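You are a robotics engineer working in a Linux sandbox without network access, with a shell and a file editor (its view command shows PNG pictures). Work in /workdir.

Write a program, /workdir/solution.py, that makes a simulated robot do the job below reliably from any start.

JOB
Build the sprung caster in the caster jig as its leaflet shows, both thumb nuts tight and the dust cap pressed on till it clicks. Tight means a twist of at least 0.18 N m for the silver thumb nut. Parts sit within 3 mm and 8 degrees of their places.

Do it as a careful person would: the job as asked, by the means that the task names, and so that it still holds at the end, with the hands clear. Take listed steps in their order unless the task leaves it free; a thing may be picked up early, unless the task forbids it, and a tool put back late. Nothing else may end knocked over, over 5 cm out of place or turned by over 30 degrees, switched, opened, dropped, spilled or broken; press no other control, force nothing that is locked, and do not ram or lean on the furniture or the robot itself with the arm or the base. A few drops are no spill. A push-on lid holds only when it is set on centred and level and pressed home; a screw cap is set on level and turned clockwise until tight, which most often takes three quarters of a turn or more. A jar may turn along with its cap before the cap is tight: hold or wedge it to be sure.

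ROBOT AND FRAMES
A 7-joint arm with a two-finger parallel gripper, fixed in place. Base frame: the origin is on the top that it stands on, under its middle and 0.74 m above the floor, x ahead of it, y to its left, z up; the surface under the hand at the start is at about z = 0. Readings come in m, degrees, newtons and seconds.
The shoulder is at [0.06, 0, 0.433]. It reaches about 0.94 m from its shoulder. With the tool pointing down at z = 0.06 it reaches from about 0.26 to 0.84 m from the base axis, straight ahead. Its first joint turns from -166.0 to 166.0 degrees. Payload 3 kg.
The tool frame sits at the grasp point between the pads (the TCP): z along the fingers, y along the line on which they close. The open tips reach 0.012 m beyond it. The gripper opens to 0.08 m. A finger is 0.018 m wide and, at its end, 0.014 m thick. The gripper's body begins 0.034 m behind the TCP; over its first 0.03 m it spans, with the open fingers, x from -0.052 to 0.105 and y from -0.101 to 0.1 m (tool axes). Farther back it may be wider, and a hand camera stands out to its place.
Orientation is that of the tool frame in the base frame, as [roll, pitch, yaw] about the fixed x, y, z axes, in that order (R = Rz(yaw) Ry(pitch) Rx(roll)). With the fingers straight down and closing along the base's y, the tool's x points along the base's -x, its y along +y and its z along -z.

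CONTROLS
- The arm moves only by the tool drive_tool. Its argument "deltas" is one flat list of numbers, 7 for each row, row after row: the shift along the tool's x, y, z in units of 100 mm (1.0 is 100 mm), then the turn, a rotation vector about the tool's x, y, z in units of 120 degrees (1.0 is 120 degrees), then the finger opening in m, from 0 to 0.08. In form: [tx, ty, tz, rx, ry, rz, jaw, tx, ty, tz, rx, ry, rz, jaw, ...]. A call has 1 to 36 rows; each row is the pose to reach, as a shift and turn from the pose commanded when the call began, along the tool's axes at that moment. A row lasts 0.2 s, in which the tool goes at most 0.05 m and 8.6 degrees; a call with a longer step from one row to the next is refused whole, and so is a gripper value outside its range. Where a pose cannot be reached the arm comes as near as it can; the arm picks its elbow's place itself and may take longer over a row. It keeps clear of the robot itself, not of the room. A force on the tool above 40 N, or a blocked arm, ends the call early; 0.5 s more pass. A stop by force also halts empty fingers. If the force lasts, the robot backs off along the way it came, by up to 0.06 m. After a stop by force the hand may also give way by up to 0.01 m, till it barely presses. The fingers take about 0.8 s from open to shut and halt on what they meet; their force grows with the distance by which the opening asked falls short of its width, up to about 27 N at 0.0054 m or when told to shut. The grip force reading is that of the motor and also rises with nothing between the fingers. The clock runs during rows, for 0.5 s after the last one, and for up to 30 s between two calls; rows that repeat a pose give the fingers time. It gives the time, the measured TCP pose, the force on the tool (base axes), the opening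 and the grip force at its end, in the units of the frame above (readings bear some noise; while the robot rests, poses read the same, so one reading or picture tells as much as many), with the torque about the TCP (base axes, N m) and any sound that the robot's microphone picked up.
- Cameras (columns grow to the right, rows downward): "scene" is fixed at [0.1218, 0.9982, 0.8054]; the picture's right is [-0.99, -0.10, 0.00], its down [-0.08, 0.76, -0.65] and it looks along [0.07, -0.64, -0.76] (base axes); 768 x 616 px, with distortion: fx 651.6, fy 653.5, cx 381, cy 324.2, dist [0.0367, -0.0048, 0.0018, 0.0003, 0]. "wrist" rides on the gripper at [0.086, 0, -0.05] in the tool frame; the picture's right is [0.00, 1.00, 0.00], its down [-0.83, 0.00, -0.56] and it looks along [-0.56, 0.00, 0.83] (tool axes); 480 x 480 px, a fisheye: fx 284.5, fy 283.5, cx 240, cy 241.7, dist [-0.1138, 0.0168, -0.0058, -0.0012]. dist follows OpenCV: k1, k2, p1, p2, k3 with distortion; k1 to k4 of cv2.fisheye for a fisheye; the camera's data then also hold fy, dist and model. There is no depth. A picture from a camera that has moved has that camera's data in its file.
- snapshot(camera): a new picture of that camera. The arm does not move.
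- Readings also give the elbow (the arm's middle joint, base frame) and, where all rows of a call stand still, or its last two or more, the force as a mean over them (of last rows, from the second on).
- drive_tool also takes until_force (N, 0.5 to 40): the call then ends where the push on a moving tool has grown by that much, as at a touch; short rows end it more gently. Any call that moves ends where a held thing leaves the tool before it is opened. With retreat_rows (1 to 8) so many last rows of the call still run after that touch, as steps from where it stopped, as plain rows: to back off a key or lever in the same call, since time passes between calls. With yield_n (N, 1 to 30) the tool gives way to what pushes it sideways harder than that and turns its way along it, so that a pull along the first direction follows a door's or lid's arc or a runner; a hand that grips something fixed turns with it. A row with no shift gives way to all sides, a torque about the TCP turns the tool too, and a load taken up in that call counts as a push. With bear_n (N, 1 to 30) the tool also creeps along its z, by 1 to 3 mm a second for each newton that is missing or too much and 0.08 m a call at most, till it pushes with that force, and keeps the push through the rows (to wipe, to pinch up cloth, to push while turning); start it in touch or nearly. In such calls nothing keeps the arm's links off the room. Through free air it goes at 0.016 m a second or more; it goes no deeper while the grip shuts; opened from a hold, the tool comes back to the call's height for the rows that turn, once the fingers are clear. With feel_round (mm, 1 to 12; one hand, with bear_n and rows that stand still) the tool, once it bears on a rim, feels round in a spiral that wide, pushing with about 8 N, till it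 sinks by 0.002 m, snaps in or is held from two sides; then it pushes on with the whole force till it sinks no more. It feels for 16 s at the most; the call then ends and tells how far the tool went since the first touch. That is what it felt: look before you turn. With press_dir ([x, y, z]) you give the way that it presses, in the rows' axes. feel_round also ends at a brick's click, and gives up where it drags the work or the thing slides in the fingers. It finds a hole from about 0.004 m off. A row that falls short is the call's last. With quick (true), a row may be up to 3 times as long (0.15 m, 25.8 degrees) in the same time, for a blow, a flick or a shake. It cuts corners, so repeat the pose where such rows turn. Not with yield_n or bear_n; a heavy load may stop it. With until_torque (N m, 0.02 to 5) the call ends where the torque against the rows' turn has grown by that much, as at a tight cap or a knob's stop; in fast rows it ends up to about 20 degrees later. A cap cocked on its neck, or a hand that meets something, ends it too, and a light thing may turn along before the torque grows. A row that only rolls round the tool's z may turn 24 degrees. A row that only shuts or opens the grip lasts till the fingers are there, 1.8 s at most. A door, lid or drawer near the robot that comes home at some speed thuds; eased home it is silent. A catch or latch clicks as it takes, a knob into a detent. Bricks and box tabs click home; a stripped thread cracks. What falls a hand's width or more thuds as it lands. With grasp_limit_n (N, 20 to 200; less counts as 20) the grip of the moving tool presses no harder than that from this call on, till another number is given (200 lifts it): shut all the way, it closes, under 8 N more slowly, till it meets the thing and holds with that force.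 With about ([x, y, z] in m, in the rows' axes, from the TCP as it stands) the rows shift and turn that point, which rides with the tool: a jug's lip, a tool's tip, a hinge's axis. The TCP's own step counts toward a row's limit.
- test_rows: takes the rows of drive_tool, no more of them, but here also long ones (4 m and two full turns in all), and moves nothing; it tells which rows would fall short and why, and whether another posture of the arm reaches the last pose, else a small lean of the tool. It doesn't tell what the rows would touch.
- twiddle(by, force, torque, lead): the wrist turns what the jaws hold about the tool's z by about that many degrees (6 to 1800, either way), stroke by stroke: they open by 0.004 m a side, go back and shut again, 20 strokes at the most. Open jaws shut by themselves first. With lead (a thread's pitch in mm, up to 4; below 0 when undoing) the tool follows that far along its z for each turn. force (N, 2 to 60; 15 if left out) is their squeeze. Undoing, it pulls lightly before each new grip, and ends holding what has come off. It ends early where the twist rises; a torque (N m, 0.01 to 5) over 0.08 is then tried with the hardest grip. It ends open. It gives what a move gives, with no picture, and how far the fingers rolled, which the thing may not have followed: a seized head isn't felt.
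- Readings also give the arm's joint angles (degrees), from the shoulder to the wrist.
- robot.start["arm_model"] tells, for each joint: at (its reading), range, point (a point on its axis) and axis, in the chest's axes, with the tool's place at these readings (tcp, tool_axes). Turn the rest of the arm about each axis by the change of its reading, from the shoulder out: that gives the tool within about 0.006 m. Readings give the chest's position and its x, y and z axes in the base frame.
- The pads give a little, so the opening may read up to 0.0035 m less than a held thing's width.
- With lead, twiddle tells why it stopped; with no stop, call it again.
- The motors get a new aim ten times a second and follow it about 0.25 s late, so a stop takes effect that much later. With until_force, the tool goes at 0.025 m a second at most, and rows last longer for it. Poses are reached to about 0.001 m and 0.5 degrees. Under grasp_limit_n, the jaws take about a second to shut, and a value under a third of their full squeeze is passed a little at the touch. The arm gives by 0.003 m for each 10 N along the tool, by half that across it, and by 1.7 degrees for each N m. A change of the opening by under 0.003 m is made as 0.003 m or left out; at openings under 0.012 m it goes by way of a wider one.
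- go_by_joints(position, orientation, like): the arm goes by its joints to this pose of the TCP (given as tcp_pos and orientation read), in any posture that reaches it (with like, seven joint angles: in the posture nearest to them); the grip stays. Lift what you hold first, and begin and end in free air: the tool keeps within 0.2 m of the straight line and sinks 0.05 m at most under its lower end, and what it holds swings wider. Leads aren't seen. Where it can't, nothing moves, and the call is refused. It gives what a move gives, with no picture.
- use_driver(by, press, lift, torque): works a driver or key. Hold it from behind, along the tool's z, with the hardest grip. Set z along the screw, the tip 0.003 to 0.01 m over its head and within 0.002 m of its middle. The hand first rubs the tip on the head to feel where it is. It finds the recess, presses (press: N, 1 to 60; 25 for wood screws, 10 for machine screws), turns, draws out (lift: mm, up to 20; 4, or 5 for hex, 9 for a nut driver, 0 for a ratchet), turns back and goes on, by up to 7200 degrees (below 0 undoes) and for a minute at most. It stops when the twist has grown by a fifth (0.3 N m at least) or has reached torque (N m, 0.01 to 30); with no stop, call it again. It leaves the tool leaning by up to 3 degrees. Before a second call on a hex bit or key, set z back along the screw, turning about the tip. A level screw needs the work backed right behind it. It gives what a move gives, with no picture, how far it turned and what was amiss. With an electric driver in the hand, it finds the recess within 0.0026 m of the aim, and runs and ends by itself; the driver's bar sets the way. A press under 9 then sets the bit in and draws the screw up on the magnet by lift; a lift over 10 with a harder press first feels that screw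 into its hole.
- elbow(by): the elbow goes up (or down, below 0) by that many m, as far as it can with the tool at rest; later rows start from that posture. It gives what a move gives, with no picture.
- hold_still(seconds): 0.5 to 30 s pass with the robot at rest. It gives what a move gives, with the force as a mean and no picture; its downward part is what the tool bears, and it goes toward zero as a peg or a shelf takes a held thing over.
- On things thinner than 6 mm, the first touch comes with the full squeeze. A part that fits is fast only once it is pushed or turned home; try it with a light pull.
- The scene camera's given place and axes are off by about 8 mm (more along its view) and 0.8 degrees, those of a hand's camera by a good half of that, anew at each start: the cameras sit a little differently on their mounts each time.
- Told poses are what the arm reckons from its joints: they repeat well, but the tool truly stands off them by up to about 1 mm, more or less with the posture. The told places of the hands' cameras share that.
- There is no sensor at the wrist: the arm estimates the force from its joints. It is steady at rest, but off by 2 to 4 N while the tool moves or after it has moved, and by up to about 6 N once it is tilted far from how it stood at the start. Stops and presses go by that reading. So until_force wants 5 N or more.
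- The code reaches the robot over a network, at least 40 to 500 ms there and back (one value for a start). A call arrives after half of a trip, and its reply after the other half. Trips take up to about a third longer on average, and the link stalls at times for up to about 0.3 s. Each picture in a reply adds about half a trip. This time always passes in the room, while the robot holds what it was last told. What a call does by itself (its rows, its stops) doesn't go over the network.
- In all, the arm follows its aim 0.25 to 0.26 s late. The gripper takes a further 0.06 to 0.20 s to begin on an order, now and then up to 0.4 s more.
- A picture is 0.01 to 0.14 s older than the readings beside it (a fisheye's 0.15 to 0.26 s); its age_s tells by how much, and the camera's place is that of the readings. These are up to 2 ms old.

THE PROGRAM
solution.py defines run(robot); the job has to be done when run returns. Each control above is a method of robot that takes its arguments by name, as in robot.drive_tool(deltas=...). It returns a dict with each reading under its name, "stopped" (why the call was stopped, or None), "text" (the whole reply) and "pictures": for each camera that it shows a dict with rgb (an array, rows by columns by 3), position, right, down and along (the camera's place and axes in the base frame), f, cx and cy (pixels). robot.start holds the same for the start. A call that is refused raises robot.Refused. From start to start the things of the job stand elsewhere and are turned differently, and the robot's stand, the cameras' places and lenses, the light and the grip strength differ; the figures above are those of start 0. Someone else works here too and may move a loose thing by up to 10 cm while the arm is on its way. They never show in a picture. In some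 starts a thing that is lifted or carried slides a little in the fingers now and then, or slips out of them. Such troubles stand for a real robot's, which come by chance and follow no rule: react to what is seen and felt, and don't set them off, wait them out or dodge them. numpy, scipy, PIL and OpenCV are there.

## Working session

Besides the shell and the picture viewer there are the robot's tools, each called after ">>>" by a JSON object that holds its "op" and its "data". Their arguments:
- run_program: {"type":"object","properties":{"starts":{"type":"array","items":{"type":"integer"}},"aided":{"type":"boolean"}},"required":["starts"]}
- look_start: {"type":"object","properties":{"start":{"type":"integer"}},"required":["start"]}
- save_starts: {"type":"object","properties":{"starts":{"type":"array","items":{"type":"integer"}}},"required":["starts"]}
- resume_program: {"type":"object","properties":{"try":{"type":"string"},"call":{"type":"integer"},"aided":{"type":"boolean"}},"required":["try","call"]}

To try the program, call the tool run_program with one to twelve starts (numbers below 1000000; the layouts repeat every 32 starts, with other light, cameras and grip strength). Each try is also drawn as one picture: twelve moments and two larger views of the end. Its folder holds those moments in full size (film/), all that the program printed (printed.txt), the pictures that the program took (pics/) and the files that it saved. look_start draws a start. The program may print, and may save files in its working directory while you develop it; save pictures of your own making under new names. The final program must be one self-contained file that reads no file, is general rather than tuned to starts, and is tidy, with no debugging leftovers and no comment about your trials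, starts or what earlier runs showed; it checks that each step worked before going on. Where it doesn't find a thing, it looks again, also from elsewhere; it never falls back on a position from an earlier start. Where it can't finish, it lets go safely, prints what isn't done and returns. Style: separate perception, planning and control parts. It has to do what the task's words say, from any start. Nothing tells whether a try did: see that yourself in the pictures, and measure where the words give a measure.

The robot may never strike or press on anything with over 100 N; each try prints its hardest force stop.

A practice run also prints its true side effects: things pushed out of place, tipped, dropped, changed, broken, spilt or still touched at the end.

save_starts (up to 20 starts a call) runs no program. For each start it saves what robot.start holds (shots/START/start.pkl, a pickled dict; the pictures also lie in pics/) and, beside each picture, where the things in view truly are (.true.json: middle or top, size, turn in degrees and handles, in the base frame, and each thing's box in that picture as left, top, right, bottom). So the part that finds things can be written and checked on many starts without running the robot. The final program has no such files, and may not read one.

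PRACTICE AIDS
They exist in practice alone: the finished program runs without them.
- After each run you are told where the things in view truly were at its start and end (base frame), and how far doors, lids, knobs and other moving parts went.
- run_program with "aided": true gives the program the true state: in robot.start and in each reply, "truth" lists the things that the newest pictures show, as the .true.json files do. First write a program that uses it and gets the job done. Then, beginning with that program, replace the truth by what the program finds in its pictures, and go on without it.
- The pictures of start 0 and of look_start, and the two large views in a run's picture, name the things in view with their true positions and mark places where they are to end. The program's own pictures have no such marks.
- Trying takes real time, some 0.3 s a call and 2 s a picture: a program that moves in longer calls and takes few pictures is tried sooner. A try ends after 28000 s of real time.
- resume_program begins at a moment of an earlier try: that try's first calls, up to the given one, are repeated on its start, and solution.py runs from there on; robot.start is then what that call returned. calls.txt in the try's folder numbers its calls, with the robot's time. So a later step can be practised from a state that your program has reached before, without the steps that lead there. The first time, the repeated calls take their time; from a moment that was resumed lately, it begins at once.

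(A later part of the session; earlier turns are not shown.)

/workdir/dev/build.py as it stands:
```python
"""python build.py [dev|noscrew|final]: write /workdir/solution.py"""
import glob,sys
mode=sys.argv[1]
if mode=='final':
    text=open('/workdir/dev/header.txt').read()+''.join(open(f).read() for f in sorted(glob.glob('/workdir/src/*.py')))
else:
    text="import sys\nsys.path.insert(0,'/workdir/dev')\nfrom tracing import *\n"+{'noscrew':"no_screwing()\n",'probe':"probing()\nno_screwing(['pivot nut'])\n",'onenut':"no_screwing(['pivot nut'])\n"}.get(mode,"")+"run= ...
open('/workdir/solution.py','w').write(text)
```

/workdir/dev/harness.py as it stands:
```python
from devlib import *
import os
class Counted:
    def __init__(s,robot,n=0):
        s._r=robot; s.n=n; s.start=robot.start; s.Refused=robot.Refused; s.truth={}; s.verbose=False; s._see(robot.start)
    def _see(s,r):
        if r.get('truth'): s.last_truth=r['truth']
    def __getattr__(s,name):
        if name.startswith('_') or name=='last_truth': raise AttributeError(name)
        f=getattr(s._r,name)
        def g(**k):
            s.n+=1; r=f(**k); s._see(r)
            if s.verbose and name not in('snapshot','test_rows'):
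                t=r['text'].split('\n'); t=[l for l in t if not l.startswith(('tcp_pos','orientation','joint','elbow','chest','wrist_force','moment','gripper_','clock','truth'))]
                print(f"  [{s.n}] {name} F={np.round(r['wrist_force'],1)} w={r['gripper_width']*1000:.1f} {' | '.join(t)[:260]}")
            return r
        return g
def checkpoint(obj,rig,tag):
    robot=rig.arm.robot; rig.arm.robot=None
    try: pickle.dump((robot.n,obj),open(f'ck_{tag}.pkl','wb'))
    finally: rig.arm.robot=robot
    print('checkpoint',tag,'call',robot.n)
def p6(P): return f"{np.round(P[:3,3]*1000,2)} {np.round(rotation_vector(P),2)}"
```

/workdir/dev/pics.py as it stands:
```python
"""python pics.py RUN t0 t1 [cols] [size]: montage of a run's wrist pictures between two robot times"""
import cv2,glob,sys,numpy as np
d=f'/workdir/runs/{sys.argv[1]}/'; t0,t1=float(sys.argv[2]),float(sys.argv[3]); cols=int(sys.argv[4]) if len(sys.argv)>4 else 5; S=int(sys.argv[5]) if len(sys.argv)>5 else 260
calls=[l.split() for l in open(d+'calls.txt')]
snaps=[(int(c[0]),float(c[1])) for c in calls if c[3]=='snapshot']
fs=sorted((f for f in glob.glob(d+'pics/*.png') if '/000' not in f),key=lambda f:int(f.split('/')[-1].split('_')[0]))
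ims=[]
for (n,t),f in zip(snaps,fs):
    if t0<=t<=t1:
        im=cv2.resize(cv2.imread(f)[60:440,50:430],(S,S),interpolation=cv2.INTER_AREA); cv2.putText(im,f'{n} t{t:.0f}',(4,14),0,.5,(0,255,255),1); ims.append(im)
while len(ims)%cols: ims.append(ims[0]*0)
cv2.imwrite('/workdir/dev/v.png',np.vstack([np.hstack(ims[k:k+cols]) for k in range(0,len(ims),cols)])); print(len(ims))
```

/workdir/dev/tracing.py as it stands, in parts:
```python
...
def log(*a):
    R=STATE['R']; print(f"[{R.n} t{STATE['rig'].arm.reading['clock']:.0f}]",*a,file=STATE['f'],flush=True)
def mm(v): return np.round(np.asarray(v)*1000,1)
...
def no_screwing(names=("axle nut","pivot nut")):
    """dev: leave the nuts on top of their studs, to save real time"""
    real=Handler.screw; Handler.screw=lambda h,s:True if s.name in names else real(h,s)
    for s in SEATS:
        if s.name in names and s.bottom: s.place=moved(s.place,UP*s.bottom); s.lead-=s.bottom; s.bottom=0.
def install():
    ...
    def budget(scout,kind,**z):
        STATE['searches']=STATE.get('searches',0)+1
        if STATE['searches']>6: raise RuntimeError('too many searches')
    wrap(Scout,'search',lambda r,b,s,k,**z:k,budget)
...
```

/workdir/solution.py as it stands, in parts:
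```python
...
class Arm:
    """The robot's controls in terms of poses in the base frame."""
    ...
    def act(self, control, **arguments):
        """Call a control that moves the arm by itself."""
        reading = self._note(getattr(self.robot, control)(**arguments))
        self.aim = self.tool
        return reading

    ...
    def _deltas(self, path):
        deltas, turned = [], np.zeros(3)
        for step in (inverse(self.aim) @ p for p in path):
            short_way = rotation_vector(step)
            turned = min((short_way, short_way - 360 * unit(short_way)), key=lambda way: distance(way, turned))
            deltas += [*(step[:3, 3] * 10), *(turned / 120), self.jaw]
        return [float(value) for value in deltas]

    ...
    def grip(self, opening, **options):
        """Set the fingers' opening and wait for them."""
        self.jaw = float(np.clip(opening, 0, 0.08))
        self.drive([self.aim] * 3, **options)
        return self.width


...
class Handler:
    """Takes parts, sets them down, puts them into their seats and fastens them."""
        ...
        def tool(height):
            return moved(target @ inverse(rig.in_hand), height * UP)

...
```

```bash
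cd /workdir; sed -n 140,329p src/65_grips.py; cat dev/t_drop.py
```

```text
        """How long a line each pad has on the part's side, the shorter of the two, and how far askew they meet it.

        The lines may lie off the part's widest place by the bias, as a share of its radius: friction still holds it there.
        """
        axis, closing = self.thing.pose[:3, 2], tools[:, :3, 1]
        side = unit(closing - np.outer(closing @ axis, axis)) * self.width * MM / 2
        aside = np.cross(axis, side) * np.reshape(bias, (-1, 1))
        lines = apply(self.thing.pose, np.outer(self.band, UP)) + np.stack([aside + side, aside - side], 1)[:, :, None]
        x, _, z = np.einsum("nsbj,njk->knsb", lines - tools[:, None, None, :3, 3], tools[:, :3, :3])
        on_pad = (np.abs(x) < 0.007) & (-0.005 < z) & (z < 0.0115)
        return on_pad.sum(2).min(1) * 0.5 * MM, np.abs(90 - angle_between(closing, axis))

    def _opening(self, skew):
        return np.minimum(self.width * MM + 0.008 + 0.003 * np.round(skew / 15), 0.08)

    def _rate(self, trials):
        """The trials' costs, and by how much the hand would have to be higher."""
        tools = self._tools(trials)
        bias = trials[:, 5] * self.most_bias
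        purchase, skew = self._purchase(tools, bias)
        costs = awkwardness(self.kinematics, tools) / 2 + skew / 10 + 0.015 / np.clip(purchase, 1e-9, 0.008) + 10 * np.abs(bias)
        costs[(purchase < 0.003) | (skew > 30) | (np.abs(trials[:, 5]) > 1)] = np.inf
        lack = np.zeros(len(tools))
        for margin, height in ((CLOSE, 0), (CLOSE, 0.02), (CLOSE, HOVER), (TIGHT, 0), (FAIR, 0)):
            left = np.isfinite(costs) & (lack < 0.02)
            poses = moved(tools[left], way_in(tools[left]) * height)
            shortfall = np.maximum(-self.obstacles.headroom(poses, self._opening(skew[left]), margin), 0)
            if margin == CLOSE:
                lack[left] = np.maximum(lack[left], shortfall)
            else:
                costs[left] += shortfall > 0
        for height in (0, HOVER):
            left = np.isfinite(costs) & (lack < 0.02)
            costs[left] += self.obstacles.strain(self.kinematics, moved(tools[left], way_in(tools[left]) * height)) / 2
        return np.where(lack < 0.02, costs + 2 * lack / MM, np.inf), lack

    def search(self):
        """The best grips that a few rounds of random trials turn up."""
        random = np.random.default_rng(len(self.thing.failed_grips))
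        low, high = np.array([[0, -60, -30, -0.016, 0, -1], [360, 60, 30, 0.016, 0.01 + self.thing.shape.radius, 1]])
        trials = random.uniform(low, high, (50000, 6))
        for spread in (0.04, 0.03, 0.02, 0.01, 0.01):
            best = trials[cheapest(self._rate(trials)[0])[:60]]
            if len(best) == 0:
                return []
            trials = np.vstack([best, np.repeat(best, 30, 0) + random.normal(0, spread, (30 * len(best), 6)) * (high - low)])
        costs, lack = self._rate(trials)
        tools = self._tools(trials[cheapest(np.where(lack > 0, np.inf, costs))[::20]])
        return [Grip(inverse(self.thing.pose) @ tool, self.width, 0, "rough", opening)
                for tool, opening in zip(tools, self._opening(self._purchase(tools)[1]))]


class Plan:
    """A grip, the part's pose as that grip reckons it, and goals for the part, the best first.

    A goal is a pose and how far before it the hand must stop. The pose is in the frame of the
    part's seat or, if the plan only parks the part on the bench, in the base frame.
    """

    def __init__(self, where, grip, goals, parks=False):
        self.where, self.grip, self.goals, self.parks = where, grip, goals, parks


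class GripPlanner:
    """Plans the moving of one part to its seat, by way of a free place on the bench if need be."""

    def __init__(self, kinematics, bench, thing, seat):
        self.kinematics, self.bench, self.thing, self.seat = kinematics, bench, thing, seat
        self.others = Obstacles(bench, (thing,))

    @cached_property
    def picks(self):
        """The cost, the part's pose and the grip for every way to take the part, the best first."""
        options = [(where, grip) for where in alike_poses(self.thing.kind, self.thing.pose) for grip in grips(self.thing.kind)]
        tools = np.array([where @ grip.tool for where, grip in options])
        costs = np.array([grip.cost for _, grip in options])
        for failed in self.thing.failed_grips:
            costs += 3 * (np.abs(tools - failed)[:, :3, 1:3].max((1, 2)) < 0.4)
        costs = rate_approach(self.kinematics, Obstacles(self.bench), tools, [grip.wide for _, grip in options], costs)
        return [(costs[k], *options[k]) for k in cheapest(costs)]

    @property
    def difficulty(self):
        overhung = self.others.overhang(apply(self.thing.pose, self.thing.shape.points))
        return self.picks[0][0] + 3 * overhung if self.picks else np.inf

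    def _seatings(self, styles):
        """For each of these styles of grip, the cost, the grip and the shortfall of every way to seat the part, the best first."""
        home, way = self.bench.home(self.seat)
        options = [grip for grip in proper_grips(self.thing.kind) if grip.style in styles and (home @ grip.tool)[2, 2] < -0.6
                   and (self.thing.kind != "nut" or grip.style[:2] == ("across", 0))]
        if not options:
            return {}
        tools, loose = home @ np.array([grip.tool for grip in options]), [grip.loose for grip in options]
        rooms = [self.others.headroom(tools, opening, TIGHT) for opening in (loose, [grip.width + 0.002 for grip in options])]
        short = -np.min(rooms, 0, initial=0)
        costs = np.where(short <= self.seat.drop + 1e-4, short / 0.02, np.inf)
        short[short < 0.001] = 0
        tools = moved(tools, np.outer(short, UP))
        costs = rate_approach(self.kinematics, self.others, tools, loose, costs, way, self.seat.lead + 0.012)
        seatings = {}
        for k in cheapest(costs):
            seatings.setdefault(options[k].style, []).append((costs[k], options[k], short[k]))
        return seatings

    @property
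    def seat_is_blocked(self):
        return not self._seatings({grip.style for grip in proper_grips(self.thing.kind)})

    def direct(self):
        """Plans that bring the part straight to its seat, the best first."""
        seatings = self._seatings({grip.style for _, _, grip in self.picks})
        picks = [pick for pick in self.picks if pick[2].style in seatings]
        for _, where, grip in sorted(picks, key=lambda pick: pick[0] + seatings[pick[2].style][0][0]):
            yield Plan(where, grip, [(alike.tool @ inverse(grip.tool), short) for _, alike, short in seatings[grip.style]])

    @cached_property
    def _free_places(self):
        """Places on the bare bench, well within reach, the roomiest first."""
        spacing = 0.005
        grid = np.stack(np.meshgrid(np.arange(-0.44, 0.56, spacing), np.arange(BENCH_FRONT, 0.3, spacing), [0]), -1)[:, :, 0]
        places = apply(self.bench.jig, grid) * [1, 1, 0]
        heights = np.pad(self.others.relief(BARE).under(places)[1:-1, 1:-1], 1, constant_values=0.01)
        heights[distance(places, self.bench.jig[:3, 3]) < 0.07] = 0.1
        for origin in self.bench.hauled_from.values():
            heights[distance(places, origin[:3, 3]) < 0.15] = 0.02
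        gap, gap_to_tall = (ndimage.distance_transform_edt(heights <= limit) * spacing for limit in (0, 0.035))
        merit = np.minimum(gap, 0.07) + np.minimum(gap_to_tall, 0.13) - 0.1 * distance(places, self.bench.jig[:3, 3])
        radius = distance(places[..., :2], self.kinematics.shoulder[:2])
        merit[(radius < 0.33) | (radius > 0.64) | (gap < self.thing.shape.radius + 0.015)] = -np.inf
        chosen = []
        while len(chosen) < 10 and np.isfinite(merit.max()):
            chosen.append(places.reshape(-1, 3)[merit.argmax()])
            merit[distance(places, chosen[-1]) < 0.04] = -np.inf
        return chosen

    def _parkings(self, grip, held):
        """Goals that stand the part on the bench tilted as it is in the pose "held", the best first."""
        held = turn("z", -heading(-(held @ grip.tool)[:3, 0])) @ held
        outline = apply(held, self.thing.shape.points)
        held = moved(held, [*-outline.mean(0)[:2], -outline[:, 2].min()])
        short = max(TIGHT[1] - apply(held @ grip.tool, hand_points(round(grip.wide, 3)))[:, 2].min(), 0)
        if short > 0.003 or not self._free_places:
            return []
        facings = np.arange(-90, 181, 30)
        targets = np.array([pose(place) @ turn("z", self.kinematics.bearing(place) + facing) @ held
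                            for place in self._free_places for facing in facings])
        costs = np.repeat(np.arange(len(self._free_places)) * 0.3, len(facings))
        tools = moved(targets @ grip.tool, short * UP)
        costs = rate_approach(self.kinematics, self.others, tools, grip.wide, costs, UP, most_lean=85)
        return [(targets[k], short) for k in cheapest(costs)]

    def _tilts(self, grip):
        """Poses of the held part for setting it down, each with a cost for how it would topple and come to lie."""
        wanted, options = self.bench.home(self.seat)[0][2, :3], []
        for pitch in range(-60, 81, 10):
            held = hand_pose((0, 0, 0), 0, pitch) @ inverse(grip.tool)
            rest = settled(self.thing.kind, held[2, :3])
            amiss, fall = (tilt_between(self.thing.kind, rest, other) for other in (wanted, held[2, :3]))
            options.append((amiss / 10 + fall / 8 + abs(pitch) / 60 + 3 * (abs(pitch - 5) > 60), held))
        return sorted(options, key=lambda option: option[0])

    def by_parking(self):
        """Plans that set the part down again, within easy reach and as near to the right way up as can be."""
        best_of_style = {grip.style: (cost, where, grip) for cost, where, grip in reversed(self.picks)}
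        options = [(cost + more, where, grip, held) for cost, where, grip in best_of_style.values()
                   for more, held in self._tilts(grip)]
        for _, where, grip, held in sorted(options, key=lambda option: option[0]):
            goals = self._parkings(grip, held)
            if goals:
                yield Plan(where, grip, goals, parks=True)

    def by_rough_grip(self):
        """Plans that take the part as best they can and set it down in the open, tilted as it now is."""
        where = self.thing.pose
        for most_bias in (0, 0.5) if self.thing.kind in ROUND else ():
            for grip in RoughGrips(self.kinematics, self.others, self.thing, most_bias).search():
                goals = self._parkings(grip, where)
                if goals:
                    yield Plan(where, grip, goals, parks=True)

    def tamping_tools(self):
        """Upright poses of the tool with the fingertips on the seated ring, the best first."""
        top = apply(self.bench.home(self.seat)[0], UP * self.seat.top)
        tools = np.array([hand_pose(top + UP * FINGER_TIP, facing) for facing in range(0, 360, 15)])
        return tools[cheapest(rate_approach(self.kinematics, self.others, moved(tools, 0.003 * UP), 0.02, 0.0))]

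    def resting_places(self, grip):
        """Goals for setting down the part that is held so."""
        return next(filter(None, (self._parkings(grip, held) for _, held in self._tilts(grip))), [])
"""offline: can the planner recover a part dropped in any attitude?"""
from t_plan import *
from t_why import upto
from collections import Counter
def st(g): return g.style if g.style=='rough' else str(g.style).replace(' ','')
def park(b,th,p):
    T=p.goals[0][0]; th.pose=T@turn_onto(settled(th.kind,T[2,:3]),T[2,:3]); th.pose=set_on_floor(b,th.shape,pose(axes=th.pose[:3,:3]),th.middle)
    return f'park({st(p.grip)},t{angle_between(T[:3,2],UP):.0f}>{angle_between(th.pose[:3,2],UP):.0f})'
def attempt(b,kin,th,seat):
    note=''
    for k in range(6):
        P=GripPlanner(kin,b,th,seat); d=next(P.direct(),None)
        if d: return True,note+st(d.grip)
        p=next(P.by_parking(),None) or next(P.by_rough_grip(),None)
        if p is None: return False,note+f'NONE{len(P.picks)}'
        note+=park(b,th,p)+' '
    return False,note+'LOOP'
if __name__=='__main__':
  rng=np.random.default_rng(1); N=int(sys.argv[1])
  for name in sys.argv[2:]:
    seat=next(x for x in SEATS if x.name.startswith(name)); kind=seat.kind
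    ups=resting_ups(kind) if kind not in ROUND else [settled(kind,unit(u)) for u in ([.01,0,1],[.01,0,-1],[1,0,0])]
    for up in ups:
        res=[]
        for k in range(N):
            s=int(rng.integers(32)); b,kin=bench_for(s); th,seat=upto(b,seat.name)
            while True:
                place=th.middle+(b.jig[:3,3]-th.middle)*rng.uniform()+rng.normal(0,.04,3)
                P=set_on_floor(b,th.shape,turn('z',rng.uniform(0,360))@turn_onto(up,UP),place); pts=apply(P,th.shape.points)
                if (Obstacles(b,(th,)).relief(BARE).under(pts)<pts[:,2]+.0005).all(): break
            th.pose=P; ok,note=attempt(b,kin,th,seat); res.append(ok)
            if k<1 or not ok: print('   ',s,th.middle.round(2),note[:230],flush=True)
        print(name,np.round(up,2),sum(res),'of',N,flush=True)
```

```bash
cd /workdir/dev; cat >> tracing.py <<'E'
def dropping(chance=.22,seed=0):
    """dev stress test: let go of carried parts at random, as a slip would"""
    STATE['most_searches']=16
    real_lift,real_drive,real_line=Handler.lift,Arm.drive,Handler._look_at_load
    def lift(h):
        if 'rng' not in STATE: STATE['rng']=np.random.default_rng(int(abs(h.arm.tool[:3,3].sum())*1e7)+seed)
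        rng=STATE['rng']; STATE['drop']=None
        if rng.uniform()<chance and STATE.get('drops',0)<5: STATE['drop']=int(rng.choice([1,2,3,4]) if rng.uniform()<.35 else rng.integers(8,24)); STATE['loose']=h.grip.loose
        return real_lift(h)
    def drive(arm,path,**k):
        n=STATE.get('drop')
        if n is None or STATE['rig'].held is None: return real_drive(arm,path,**k)
        if n>=len(path): STATE['drop']=n-len(path); return real_drive(arm,path,**k)
        STATE['drop']=None; STATE['drops']=STATE.get('drops',0)+1; deltas=np.reshape(arm._deltas(list(path[:n+1])+[path[min(n+j,len(path)-1)] for j in (1,2)]),(-1,7)); deltas[n:,6]=STATE['loose']
        arm.act('drive_tool',deltas=deltas.ravel().tolist()); heard=arm.reading.get('heard'); real_drive(arm,[arm.aim]*4)
        log('DROPPED',STATE['rig'].held.kind,mm(arm.tool[:3,3]),heard); return 'injected slip'
    def look(h): STATE['drop']=None; return real_line(h)
    Handler.lift,Arm.drive,Handler._look_at_load=lift,drive,look
E
sed -i "s/if STATE\['searches'\]>6:/if STATE['searches']>STATE.get('most_searches',8):/" tracing.py
python - <<'E'
s=open('build.py').read()
s=s.replace("{'noscrew':","{'drops':\"no_screwing()\\ndropping()\\n\",'noscrew':")
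open('build.py','w').write(s)
E
python build.py drops; cat ../solution.py
```

```text
import sys
sys.path.insert(0,'/workdir/dev')
from tracing import *
no_screwing()
dropping()
run=traced_run
```

>>> {"op": "run_program", "data": {"starts": [357,358,359,362,363,365,366,367,370,373,374,379], "aided": true}}

```text
start 357: the program ran to its end; ended at 958 s after 713 calls; force stops 0; side effects: none; picture: runs/048_start357/film.png
truly, at the start (base frame, m): studded fork leg middle [0.303, 0.151, 0.032], turned 17.0 degrees; plain fork leg middle [0.709, -0.472, 0.021], turned -32.0 degrees; gold axle spacer middle [0.328, 0.087, 0.022], turned -58.0 degrees; blue-sealed bearing middle [0.387, 0.124, 0.022], turned -58.0 degrees; gold axle spacer middle [0.357, 0.04, 0.022], turned -58.0 degrees; blue-sealed bearing middle [0.416, 0.078, 0.022], turned -58.0 degrees; black crush tube middle [0.336, -0.076, 0.023], turned -58.0 degrees; yellow urethane wheel middle [0.715, -0.058, 0.015], turned -27.0 degrees; green bumper middle [0.474, -0.116, 0.02], turned -169.0 degrees; fork crown middle [0.744, -0.412, 0.03], turned 169.0 degrees; stem barrel middle [0.741, -0.322, 0.026], turned -47.0 degrees; silver thumb nut middle [0.595, -0.095, 0.008], turned 144.0 degrees; silver thumb nut middle [0.663, -0.221, 0.008], turned -44.0 degrees; black dust cap middle [0.791, -0.353, 0.026], turned 154.0 degrees; red ball grip middle [0.274, 0.264, 0.037], turned -45.0 degrees; wide caster kitting board middle [0.371, 0.019, 0.012], turned -58.0 degrees
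truly, at the end (base frame, m): studded fork leg middle [0.556, -0.159, 0.06], turned -45.0 degrees; plain fork leg middle [0.557, -0.159, 0.077], turned -44.0 degrees; yellow urethane wheel middle [0.529, -0.14, 0.054], turned -44.0 degrees; green bumper middle [0.571, -0.195, 0.054], turned 102.0 degrees; fork crown middle [0.611, -0.198, 0.054], turned -44.0 degrees; stem barrel middle [0.628, -0.216, 0.054], turned 16.0 degrees; silver thumb nut middle [0.586, -0.171, 0.096], turned -56.0 degrees; silver thumb nut middle [0.529, -0.14, 0.096], turned -19.0 degrees; black dust cap middle [0.647, -0.236, 0.054], turned 38.0 degrees; narrow caster kitting board middle [0.746, -0.414, 0.012], turned -32.0 degrees; caster leaflet middle [0.819, 0.09, 0.133], turned -39.0 degrees; wide caster kitting board middle [0.371, 0.019, 0.012], turned -58.0 degrees
crown: the crown has slipped out of the fingers
crown: the crown has slipped out of the fingers
axle nut: the nut has slipped out of the fingers
pivot nut: the arm stopped on its way: injected slip
pivot nut: the nut has slipped out of the fingers
The caster is built.
real 1756s cpu 95s

start 358: the program ran to its end; ended at 1484 s after 910 calls; force stops 0; side effects: none; picture: runs/048_start358/film.png
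truly, at the start (base frame, m): studded fork leg middle [0.748, 0.285, 0.032], turned -44.0 degrees; plain fork leg middle [0.28, -0.149, 0.021], turned -137.0 degrees; gold axle spacer middle [0.65, 0.232, 0.022], turned -144.0 degrees; blue-sealed bearing middle [0.692, 0.175, 0.022], turned -144.0 degrees; gold axle spacer middle [0.606, 0.199, 0.022], turned -144.0 degrees; blue-sealed bearing middle [0.647, 0.143, 0.022], turned -144.0 degrees; black crush tube middle [0.488, 0.212, 0.023], turned -144.0 degrees; yellow urethane wheel middle [0.66, -0.003, 0.015], turned 69.0 degrees; green bumper middle [0.338, -0.013, 0.02], turned 98.0 degrees; fork crown middle [0.329, -0.197, 0.03], turned 65.0 degrees; stem barrel middle [0.418, -0.217, 0.026], turned -151.0 degrees; silver thumb nut middle [0.648, 0.354, 0.008], turned 54.0 degrees; silver thumb nut middle [0.24, -0.325, 0.008], turned 116.0 degrees; black dust cap middle [0.375, -0.257, 0.026], turned 49.0 degrees; caster leaflet middle [0.682, -0.244, 0.133], turned -139.0 degrees; narrow caster kitting board middle [0.327, -0.199, 0.012], turned -137.0 degrees
truly, at the end (base frame, m): studded fork leg middle [0.442, 0.045, 0.06], turned -135.0 degrees; plain fork leg middle [0.442, 0.045, 0.077], turned -135.0 degrees; yellow urethane wheel middle [0.462, 0.072, 0.054], turned 79.0 degrees; green bumper middle [0.407, 0.03, 0.054], turned 84.0 degrees; fork crown middle [0.404, -0.011, 0.054], turned -133.0 degrees; stem barrel middle [0.387, -0.028, 0.054], turned -47.0 degrees; silver thumb nut middle [0.461, 0.072, 0.096], turned 26.0 degrees; silver thumb nut middle [0.43, 0.015, 0.096], turned -101.0 degrees; black dust cap middle [0.322, 0.208, 0.009], turned 36.0 degrees; wide caster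 kitting board middle [0.586, 0.185, 0.012], turned -144.0 degrees
wheel: the wheel has slipped out of the fingers
pivot nut: the arm stopped on its way: injected slip
pivot nut: the nut has slipped out of the fingers
pivot nut: the nut has slipped out of the fingers
dust cap: the cap has slipped out of the fingers
dust cap: the arm stopped on its way: injected slip
dust cap: the cap has slipped out of the fingers
Not finished: the dust cap could not be fitted. Not fitted: dust cap.
real 2105s cpu 160s

start 359: the program ran to its end; ended at 821 s after 576 calls; force stops 0; side effects: none; picture: runs/048_start359/film.png
truly, at the start (base frame, m): studded fork leg middle [0.53, 0.417, 0.049], turned 113.0 degrees; plain fork leg middle [0.312, -0.044, 0.021], turned -124.0 degrees; gold axle spacer middle [0.634, 0.436, 0.022], turned -114.0 degrees; blue-sealed bearing middle [0.698, 0.408, 0.022], turned -114.0 degrees; gold axle spacer middle [0.612, 0.386, 0.022], turned -114.0 degrees; blue-sealed bearing middle [0.676, 0.358, 0.022], turned -114.0 degrees; black crush tube middle [0.504, 0.339, 0.023], turned -114.0 degrees; yellow urethane wheel middle [0.492, 0.044, 0.015], turned 76.0 degrees; green bumper middle [0.548, 0.117, 0.02], turned 176.0 degrees; fork crown middle [0.371, -0.08, 0.03], turned 78.0 degrees; stem barrel middle [0.462, -0.079, 0.026], turned -138.0 degrees; silver thumb nut middle [0.694, 0.103, 0.008], turned 24.0 degrees; silver thumb nut middle [0.323, 0.163, 0.008], turned 20.0 degrees; black dust cap middle [0.429, -0.128, 0.026], turned 63.0 degrees; wide caster kitting board middle [0.602, 0.363, 0.012], turned -114.0 degrees; orange toggle link middle [0.799, 0.58, 0.022], turned -135.0 degrees
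truly, at the end (base frame, m): studded fork leg middle [0.478, 0.151, 0.06], turned -135.0 degrees; plain fork leg middle [0.478, 0.151, 0.077], turned -134.0 degrees; yellow urethane wheel middle [0.497, 0.178, 0.054], turned 28.0 degrees; green bumper middle [0.442, 0.136, 0.054], turned -16.0 degrees; fork crown middle [0.439, 0.095, 0.054], turned -129.0 degrees; stem barrel middle [0.422, 0.079, 0.054], turned -48.0 degrees; silver thumb nut middle [0.465, 0.121, 0.096], turned 39.0 degrees; silver thumb nut middle [0.496, 0.178, 0.096], turned 7.0 degrees; black dust cap middle [0.402, 0.059, 0.054], turned -49.0 degrees; narrow caster kitting board middle [0.369, -0.083, 0.012], turned -124.0 degrees; wide caster kitting board middle [0.602, 0.363, 0.012], turned -114.0 degrees; caster leaflet middle [0.722, -0.153, 0.133], turned -136.0 degrees
studded leg: the studded leg has slipped out of the fingers
lower bearing: the lower bearing doesn't show in its seat
upper bearing: the bearing has slipped out of the fingers
The caster is built.
real 1473s cpu 91s

start 362: the program ran to its end; ended at 1019 s after 652 calls; force stops 0; side effects: none; picture: runs/048_start362/film.png
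truly, at the start (base frame, m): studded fork leg middle [0.446, 0.293, 0.032], turned -78.0 degrees; plain fork leg middle [0.316, -0.051, 0.021], turned -122.0 degrees; gold axle spacer middle [0.678, 0.404, 0.022], turned -123.0 degrees; blue-sealed bearing middle [0.737, 0.366, 0.022], turned -123.0 degrees; gold axle spacer middle [0.648, 0.358, 0.022], turned -123.0 degrees; blue-sealed bearing middle [0.707, 0.32, 0.022], turned -123.0 degrees; black crush tube middle [0.534, 0.328, 0.023], turned -123.0 degrees; yellow urethane wheel middle [0.589, 0.115, 0.015], turned 1.0 degrees; green bumper middle [0.485, 0.004, 0.02], turned 164.0 degrees; fork crown middle [0.376, -0.085, 0.03], turned 79.0 degrees; stem barrel middle [0.467, -0.082, 0.026], turned -137.0 degrees; silver thumb nut middle [0.716, 0.163, 0.008], turned -154.0 degrees; silver thumb nut middle [0.252, 0.119, 0.008], turned 91.0 degrees; black dust cap middle [0.435, -0.132, 0.026], turned 64.0 degrees; caster leaflet middle [0.707, -0.118, 0.133], turned -136.0 degrees; narrow caster kitting board middle [0.375, -0.088, 0.012], turned -122.0 degrees
truly, at the end (base frame, m): studded fork leg middle [0.478, 0.151, 0.06], turned -135.0 degrees; plain fork leg middle [0.478, 0.151, 0.077], turned -135.0 degrees; yellow urethane wheel middle [0.496, 0.179, 0.054], turned 48.0 degrees; green bumper middle [0.442, 0.136, 0.054], turned 20.0 degrees; fork crown middle [0.44, 0.095, 0.054], turned -125.0 degrees; stem barrel middle [0.423, 0.078, 0.054], turned 135.0 degrees; silver thumb nut middle [0.465, 0.121, 0.096], turned -162.0 degrees; silver thumb nut middle [0.496, 0.178, 0.096], turned 91.0 degrees; black dust cap middle [0.403, 0.059, 0.054], turned 134.0 degrees; narrow caster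 kitting board middle [0.375, -0.088, 0.012], turned -122.0 degrees; caster leaflet middle [0.707, -0.118, 0.133], turned -136.0 degrees; wide caster kitting board middle [0.635, 0.337, 0.012], turned -123.0 degrees
upper bearing: the bearing has slipped out of the fingers
upper bearing: the bearing has slipped out of the fingers
bumper: the bumper doesn't show in its seat
bumper: the bumper has slipped out of the fingers
The caster is built.
real 1745s cpu 94s

start 363: the program ran to its end; ended at 840 s after 558 calls; force stops 1, the hardest at 40 N; side effects: none; picture: runs/048_start363/film.png
truly, at the start (base frame, m): studded fork leg middle [0.249, 0.778, 0.032], turned 45.0 degrees; plain fork leg middle [0.244, 0.077, 0.021], turned -82.0 degrees; gold axle spacer middle [0.295, 0.695, 0.022], turned -90.0 degrees; blue-sealed bearing middle [0.365, 0.695, 0.022], turned -90.0 degrees; gold axle spacer middle [0.295, 0.64, 0.022], turned -90.0 degrees; blue-sealed bearing middle [0.365, 0.64, 0.022], turned -90.0 degrees; black crush tube middle [0.215, 0.553, 0.023], turned -90.0 degrees; yellow urethane wheel middle [0.363, 0.394, 0.015], turned -135.0 degrees; green bumper middle [0.214, 0.24, 0.02], turned 163.0 degrees; fork crown middle [0.312, 0.089, 0.03], turned 119.0 degrees; stem barrel middle [0.379, 0.15, 0.026], turned -97.0 degrees; silver thumb nut middle [0.365, 0.488, 0.008], turned -31.0 degrees; silver thumb nut middle [0.162, 0.294, 0.008], turned 8.0 degrees; black dust cap middle [0.387, 0.091, 0.026], turned 104.0 degrees; caster leaflet middle [0.643, 0.297, 0.133], turned -96.0 degrees; wide caster kitting board middle [0.295, 0.615, 0.012], turned -90.0 degrees
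truly, at the end (base frame, m): studded fork leg middle [0.281, 0.395, 0.06], turned -90.0 degrees; plain fork leg middle [0.281, 0.395, 0.077], turned -90.0 degrees; yellow urethane wheel middle [0.275, 0.427, 0.054], turned -43.0 degrees; green bumper middle [0.266, 0.359, 0.054], turned 72.0 degrees; fork crown middle [0.292, 0.328, 0.054], turned -90.0 degrees; stem barrel middle [0.292, 0.304, 0.054], turned -3.0 degrees; silver thumb nut middle [0.275, 0.427, 0.096], turned -32.0 degrees; silver thumb nut middle [0.294, 0.365, 0.096], turned -2.0 degrees; black dust cap middle [0.291, 0.276, 0.054], turned -19.0 degrees; narrow caster kitting board middle [0.314, 0.102, 0.012], turned -71.0 degrees; wide caster kitting board middle [0.295, 0.615, 0.012], turned -90.0 degrees; caster leaflet middle [0.643, 0.297, 0.133], turned -96.0 degrees
pivot nut: the nut has slipped out of the fingers
The caster is built.
real 1497s cpu 92s

start 365: the program ran to its end; ended at 724 s after 504 calls; force stops 0; side effects: none; picture: runs/048_start365/film.png
truly, at the start (base frame, m): studded fork leg middle [0.487, 0.345, 0.037], turned -87.0 degrees; plain fork leg middle [0.296, -0.143, 0.021], turned -122.0 degrees; gold axle spacer middle [0.669, 0.299, 0.022], turned -136.0 degrees; blue-sealed bearing middle [0.717, 0.248, 0.022], turned -136.0 degrees; gold axle spacer middle [0.629, 0.26, 0.022], turned -136.0 degrees; blue-sealed bearing middle [0.678, 0.21, 0.022], turned -136.0 degrees; black crush tube middle [0.511, 0.257, 0.023], turned -136.0 degrees; yellow urethane wheel middle [0.61, -0.058, 0.015], turned -174.0 degrees; green bumper middle [0.572, -0.135, 0.02], turned -25.0 degrees; fork crown middle [0.356, -0.177, 0.03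], turned 80.0 degrees; stem barrel middle [0.447, -0.172, 0.026], turned -136.0 degrees; silver thumb nut middle [0.756, 0.32, 0.008], turned -160.0 degrees; silver thumb nut middle [0.29, 0.057, 0.008], turned -178.0 degrees; black dust cap middle [0.416, -0.223, 0.026], turned 65.0 degrees; wide caster kitting board middle [0.611, 0.243, 0.012], turned -136.0 degrees; narrow caster kitting board middle [0.355, -0.179, 0.012], turned -122.0 degrees
truly, at the end (base frame, m): studded fork leg middle [0.478, 0.08, 0.06], turned -135.0 degrees; plain fork leg middle [0.296, -0.143, 0.021], turned -122.0 degrees; gold axle spacer middle [0.668, 0.299, 0.022], turned -135.0 degrees; blue-sealed bearing middle [0.496, 0.107, 0.062], turned -75.0 degrees; yellow urethane wheel middle [0.496, 0.107, 0.054], turned -158.0 degrees; green bumper middle [0.572, -0.135, 0.02], turned -25.0 degrees; fork crown middle [0.356, -0.177, 0.03], turned 80.0 degrees; stem barrel middle [0.447, -0.172, 0.026], turned -136.0 degrees; silver thumb nut middle [0.756, 0.32, 0.008], turned -160.0 degrees; silver thumb nut middle [0.29, 0.057, 0.008], turned -178.0 degrees; black dust cap middle [0.416, -0.223, 0.026], turned 65.0 degrees; caster leaflet middle [0.7, -0.21, 0.133], turned -138.0 degrees; wide caster kitting board middle [0.611, 0.243, 0.012], turned -136.0 degrees; red ball grip middle [0.9, 0.363, 0.037], turned -135.0 degrees; black thumb nut middle [0.95, 0.408, 0.026], turned -135.0 degrees
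crush tube: the tube has slipped out of the fingers
wheel: the wheel has slipped out of the fingers
wheel: the wheel has slipped out of the fingers
upper spacer: the spacer has slipped out of the fingers
Not finished: no spacer can be found. Not fitted: upper spacer, crown, bumper, plain leg, axle nut, pivot nut, barrel, dust cap.
real 1113s cpu 80s

start 366: the program ran to its end; ended at 855 s after 617 calls; force stops 0; side effects: none; picture: runs/048_start366/film.png
truly, at the start (base frame, m): studded fork leg middle [0.321, 0.463, 0.032], turned 134.0 degrees; plain fork leg middle [0.741, 0.163, 0.021], turned 7.0 degrees; gold axle spacer middle [0.173, 0.299, 0.022], turned -1.0 degrees; blue-sealed bearing middle [0.175, 0.369, 0.022], turned -1.0 degrees; gold axle spacer middle [0.228, 0.298, 0.022], turned -1.0 degrees; blue-sealed bearing middle [0.23, 0.368, 0.022], turned -1.0 degrees; black crush tube middle [0.314, 0.216, 0.023], turned -1.0 degrees; yellow urethane wheel middle [0.454, 0.185, 0.015], turned -179.0 degrees; green bumper middle [0.352, 0.108, 0.02], turned -110.0 degrees; fork crown middle [0.73, 0.231, 0.03], turned -151.0 degrees; stem barrel middle [0.67, 0.299, 0.026], turned -7.0 degrees; silver thumb nut middle [0.357, 0.362, 0.018], turned 180.0 degrees; silver thumb nut middle [0.609, 0.446, 0.008], turned 143.0 degrees; black dust cap middle [0.728, 0.306, 0.026], turned -167.0 degrees; wide caster kitting board middle [0.253, 0.298, 0.012], turned -1.0 degrees; red ball grip middle [0.007, 0.38, 0.037], turned 0.0 degrees
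truly, at the end (base frame, m): studded fork leg middle [0.505, 0.281, 0.06], turned 0.0 degrees; plain fork leg middle [0.505, 0.281, 0.077], turned 0.0 degrees; yellow urethane wheel middle [0.473, 0.275, 0.054], turned 180.0 degrees; green bumper middle [0.541, 0.266, 0.054], turned -63.0 degrees; fork crown middle [0.572, 0.293, 0.054], turned 179.0 degrees; stem barrel middle [0.596, 0.293, 0.054], turned -81.0 degrees; silver thumb nut middle [0.473, 0.275, 0.096], turned 179.0 degrees; silver thumb nut middle [0.535, 0.293, 0.096], turned 146.0 degrees; black dust cap middle [0.624, 0.293, 0.055], turned -56.0 degrees; narrow caster kitting board middle [0.732, 0.231, 0.012], turned 7.0 degrees; wide caster kitting board middle [0.252, 0.298, 0.012], turned -1.0 degrees; caster leaflet middle [0.611, 0.653, 0.133], turned 5.0 degrees
upper bearing: the bearing has slipped out of the fingers
crown: the crown doesn't show in its seat
crown: the arm stopped on its way: injected slip
crown: the crown has slipped out of the fingers
The caster is built.
real 1533s cpu 100s

start 367: the program ran to its end; ended at 915 s after 535 calls; force stops 0; side effects: none; picture: runs/048_start367/film.png
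truly, at the start (base frame, m): studded fork leg middle [0.465, 0.126, 0.032], turned -76.0 degrees; plain fork leg middle [0.709, 0.146, 0.021], turned -9.0 degrees; gold axle spacer middle [0.166, 0.301, 0.022], turned -1.0 degrees; blue-sealed bearing middle [0.167, 0.371, 0.022], turned -1.0 degrees; gold axle spacer middle [0.221, 0.301, 0.022], turned -1.0 degrees; blue-sealed bearing middle [0.222, 0.371, 0.022], turned -1.0 degrees; black crush tube middle [0.307, 0.219, 0.023], turned -1.0 degrees; yellow urethane wheel middle [0.525, 0.389, 0.015], turned -109.0 degrees; green bumper middle [0.359, 0.47, 0.02], turned 55.0 degrees; fork crown middle [0.716, 0.215, 0.03], turned -167.0 degrees; stem barrel middle [0.677, 0.297, 0.026], turned -23.0 degrees; silver thumb nut middle [0.572, 0.152, 0.008], turned -27.0 degrees; silver thumb nut middle [0.687, 0.468, 0.008], turned -146.0 degrees; black dust cap middle [0.735, 0.288, 0.026], turned 178.0 degrees; wide caster kitting board middle [0.246, 0.3, 0.012], turned -1.0 degrees; narrow caster kitting board middle [0.719, 0.214, 0.012], turned -9.0 degrees
truly, at the end (base frame, m): studded fork leg middle [0.505, 0.281, 0.06], turned 0.0 degrees; plain fork leg middle [0.505, 0.281, 0.077], turned 0.0 degrees; yellow urethane wheel middle [0.474, 0.275, 0.054], turned -101.0 degrees; green bumper middle [0.542, 0.266, 0.054], turned -176.0 degrees; fork crown middle [0.572, 0.293, 0.054], turned 1.0 degrees; stem barrel middle [0.596, 0.292, 0.054], turned 83.0 degrees; silver thumb nut middle [0.473, 0.275, 0.096], turned -13.0 degrees; silver thumb nut middle [0.535, 0.293, 0.096], turned -137.0 degrees; black dust cap middle [0.624, 0.292, 0.054], turned 63.0 degrees; narrow caster kitting board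 middle [0.719, 0.214, 0.012], turned -9.0 degrees; caster leaflet middle [0.601, 0.615, 0.133], turned -3.0 degrees; wide caster kitting board middle [0.246, 0.3, 0.012], turned -1.0 degrees
bumper: the bumper has slipped out of the fingers
bumper: the bumper has slipped out of the fingers
The caster is built.
real 1623s cpu 75s

start 370: the program ran to its end; ended at 803 s after 523 calls; force stops 0; side effects: none; picture: runs/048_start370/film.png
truly, at the start (base frame, m): studded fork leg middle [0.373, 0.511, 0.039], turned -143.0 degrees; plain fork leg middle [0.252, 0.143, 0.021], turned -77.0 degrees; gold axle spacer middle [0.285, 0.723, 0.022], turned -95.0 degrees; blue-sealed bearing middle [0.355, 0.718, 0.022], turned -95.0 degrees; gold axle spacer middle [0.28, 0.668, 0.022], turned -95.0 degrees; blue-sealed bearing middle [0.35, 0.663, 0.022], turned -95.0 degrees; black crush tube middle [0.194, 0.588, 0.023], turned -95.0 degrees; yellow urethane wheel middle [0.135, 0.298, 0.015], turned -154.0 degrees; green bumper middle [0.413, 0.604, 0.011], turned 91.0 degrees; fork crown middle [0.319, 0.161, 0.03], turned 125.0 degrees; stem barrel middle [0.38, 0.228, 0.026], turned -92.0 degrees; silver thumb nut middle [0.149, 0.38, 0.008], turned 15.0 degrees; silver thumb nut middle [0.355, -0.021, 0.008], turned 131.0 degrees; black dust cap middle [0.394, 0.17, 0.026], turned 109.0 degrees; narrow caster kitting board middle [0.319, 0.158, 0.012], turned -77.0 degrees; wide caster kitting board middle [0.278, 0.644, 0.012], turned -95.0 degrees
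truly, at the end (base frame, m): studded fork leg middle [0.281, 0.395, 0.06], turned -90.0 degrees; plain fork leg middle [0.282, 0.395, 0.077], turned -89.0 degrees; yellow urethane wheel middle [0.276, 0.426, 0.054], turned 165.0 degrees; green bumper middle [0.266, 0.358, 0.054], turned 60.0 degrees; fork crown middle [0.293, 0.328, 0.054], turned -89.0 degrees; stem barrel middle [0.292, 0.304, 0.054], turned -3.0 degrees; silver thumb nut middle [0.275, 0.427, 0.096], turned -30.0 degrees; silver thumb nut middle [0.294, 0.365, 0.096], turned -153.0 degrees; black dust cap middle [0.291, 0.276, 0.054], turned -177.0 degrees; narrow caster kitting board middle [0.319, 0.158, 0.012], turned -77.0 degrees; caster leaflet middle [0.639, 0.398, 0.133], turned -91.0 degrees; wide caster kitting board middle [0.278, 0.643, 0.012], turned -95.0 degrees
wheel: the wheel has slipped out of the fingers
The caster is built.
real 1463s cpu 73s

start 373: the program ran to its end; ended at 907 s after 478 calls; force stops 0; side effects: none; picture: runs/048_start373/film.png
truly, at the start (base frame, m): studded fork leg middle [0.532, 0.33, 0.05], turned 29.0 degrees; plain fork leg middle [0.151, -0.149, 0.021], turned -159.0 degrees; gold axle spacer middle [0.577, 0.278, 0.022], turned -160.0 degrees; blue-sealed bearing middle [0.601, 0.212, 0.022], turned -160.0 degrees; gold axle spacer middle [0.525, 0.259, 0.022], turned -160.0 degrees; blue-sealed bearing middle [0.549, 0.193, 0.022], turned -160.0 degrees; black crush tube middle [0.416, 0.304, 0.023], turned -160.0 degrees; yellow urethane wheel middle [0.459, -0.11, 0.015], turned 55.0 degrees; green bumper middle [0.343, -0.077, 0.02], turned 166.0 degrees; fork crown middle [0.179, -0.212, 0.03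], turned 39.0 degrees; stem barrel middle [0.254, -0.263, 0.026], turned -179.0 degrees; silver thumb nut middle [0.544, 0.004, 0.008], turned -30.0 degrees; silver thumb nut middle [0.1, -0.248, 0.018], turned -164.0 degrees; black dust cap middle [0.199, -0.285, 0.026], turned 26.0 degrees; wide caster kitting board middle [0.502, 0.25, 0.012], turned -160.0 degrees
truly, at the end (base frame, m): studded fork leg middle [0.406, 0.008, 0.06], turned -136.0 degrees; plain fork leg middle [0.151, -0.149, 0.021], turned -159.0 degrees; blue-sealed bearing middle [0.425, 0.034, 0.062], turned -169.0 degrees; gold axle spacer middle [0.524, 0.259, 0.022], turned -161.0 degrees; yellow urethane wheel middle [0.426, 0.034, 0.054], turned 71.0 degrees; green bumper middle [0.264, -0.098, 0.02], turned 166.0 degrees; fork crown middle [0.179, -0.212, 0.03], turned 39.0 degrees; stem barrel middle [0.254, -0.263, 0.026], turned -179.0 degrees; silver thumb nut middle [0.544, 0.004, 0.008], turned -30.0 degrees; silver thumb nut middle [0.1, -0.248, 0.018], turned -164.0 degrees; black dust cap middle [0.199, -0.285, 0.026], turned 26.0 degrees
lower spacer: the spacer has slipped out of the fingers
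Not finished: no spacer can be found. Not fitted: upper spacer, crown, bumper, plain leg, axle nut, pivot nut, barrel, dust cap.
real 1218s cpu 78s

start 374: the program ran to its end; ended at 837 s after 511 calls; force stops 0; side effects: none; picture: runs/048_start374/film.png
truly, at the start (base frame, m): studded fork leg middle [0.408, 0.269, 0.042], turned 28.0 degrees; plain fork leg middle [0.799, 0.146, 0.021], turned -23.0 degrees; gold axle spacer middle [0.255, 0.245, 0.022], turned 0.0 degrees; blue-sealed bearing middle [0.255, 0.315, 0.022], turned 0.0 degrees; gold axle spacer middle [0.31, 0.245, 0.022], turned 0.0 degrees; blue-sealed bearing middle [0.31, 0.315, 0.022], turned 0.0 degrees; black crush tube middle [0.397, 0.165, 0.023], turned 0.0 degrees; yellow urethane wheel middle [0.169, 0.271, 0.015], turned 140.0 degrees; green bumper middle [0.516, 0.352, 0.02], turned 11.0 degrees; fork crown middle [0.824, 0.211, 0.03], turned 179.0 degrees; stem barrel middle [0.806, 0.3, 0.026], turned -37.0 degrees; silver thumb nut middle [0.353, 0.104, 0.008], turned 110.0 degrees; silver thumb nut middle [0.632, 0.368, 0.008], turned -141.0 degrees; black dust cap middle [0.86, 0.277, 0.026], turned 163.0 degrees; red ball grip middle [0.057, 0.33, 0.037], turned 0.0 degrees; wide caster kitting board middle [0.335, 0.245, 0.012], turned 0.0 degrees
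truly, at the end (base frame, m): studded fork leg middle [0.555, 0.231, 0.06], turned 0.0 degrees; plain fork leg middle [0.555, 0.231, 0.077], turned 0.0 degrees; yellow urethane wheel middle [0.524, 0.225, 0.054], turned 80.0 degrees; green bumper middle [0.591, 0.216, 0.054], turned 39.0 degrees; fork crown middle [0.622, 0.243, 0.054], turned 5.0 degrees; stem barrel middle [0.646, 0.243, 0.054], turned 88.0 degrees; silver thumb nut middle [0.585, 0.243, 0.096], turned 77.0 degrees; silver thumb nut middle [0.523, 0.225, 0.096], turned 161.0 degrees; black dust cap middle [0.673, 0.244, 0.054], turned 89.0 degrees; narrow caster kitting board middle [0.82, 0.206, 0.012], turned -23.0 degrees; caster leaflet middle [0.569, 0.532, 0.133], turned -9.0 degrees
crown: the crown has slipped out of the fingers
The caster is built.
real 1481s cpu 77s

start 379: the program ran to its end; ended at 917 s after 1665 calls; force stops 0; side effects: none; picture: runs/048_start379/film.png
truly, at the start (base frame, m): studded fork leg middle [0.079, 0.743, 0.037], turned -26.0 degrees; plain fork leg middle [0.193, 0.11, 0.021], turned -100.0 degrees; gold axle spacer middle [0.24, 0.718, 0.022], turned -93.0 degrees; blue-sealed bearing middle [0.31, 0.714, 0.022], turned -93.0 degrees; gold axle spacer middle [0.237, 0.663, 0.022], turned -93.0 degrees; blue-sealed bearing middle [0.307, 0.659, 0.022], turned -93.0 degrees; black crush tube middle [0.153, 0.58, 0.023], turned -93.0 degrees; yellow urethane wheel middle [0.139, 0.366, 0.015], turned 171.0 degrees; green bumper middle [0.156, 0.463, 0.02], turned -100.0 degrees; fork crown middle [0.262, 0.101, 0.03], turned 102.0 degrees; stem barrel middle [0.344, 0.139, 0.026], turned -114.0 degrees; silver thumb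 nut middle [0.47, 0.345, 0.008], turned -162.0 degrees; silver thumb nut middle [0.408, 0.335, 0.008], turned 136.0 degrees; black dust cap middle [0.334, 0.081, 0.026], turned 87.0 degrees; caster leaflet middle [0.632, 0.318, 0.133], turned -90.0 degrees
truly, at the end (base frame, m): studded fork leg middle [0.282, 0.393, 0.06], turned -90.0 degrees; plain fork leg middle [0.193, 0.11, 0.021], turned -100.0 degrees; gold axle spacer middle [0.276, 0.425, 0.07], turned -108.0 degrees; blue-sealed bearing middle [0.276, 0.425, 0.062], turned -108.0 degrees; yellow urethane wheel middle [0.276, 0.425, 0.054], turned 162.0 degrees; green bumper middle [0.267, 0.356, 0.054], turned 93.0 degrees; fork crown middle [0.294, 0.326, 0.054], turned -90.0 degrees; stem barrel middle [0.344, 0.139, 0.026], turned -121.0 degrees; silver thumb nut middle [0.47, 0.345, 0.008], turned -162.0 degrees; silver thumb nut middle [0.408, 0.335, 0.008], turned 136.0 degrees; black dust cap middle [0.334, 0.081, 0.026], turned 85.0 degrees; narrow caster kitting board middle [0.261, 0.098, 0.012], turned -100.0 degrees; wide caster kitting board middle [0.235, 0.637, 0.012], turned -93.0 degrees; caster leaflet middle [0.632, 0.318, 0.133], turned -90.0 degrees
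bumper: the bumper doesn't show in its seat
bumper: there is no way to the bumper's seat
bumper: the bumper has slipped out of the fingers
plain leg: there is no place to look from
plain leg: there is no place to look from
plain leg: there is no place to look from
plain leg: there is no place to look from
plain leg: there is no place to look from
plain leg: there is no place to look from
plain leg: there is no place to look from
plain leg: there is no place to look from
plain leg: there is no place to look from
plain leg: there is no place to look from
plain leg: there is no place to look from
plain leg: there is no place to look from
Not finished: the plain leg could not be fitted. Not fitted: plain leg, axle nut, pivot nut, barrel, dust cap.
real 1491s cpu 88s
```

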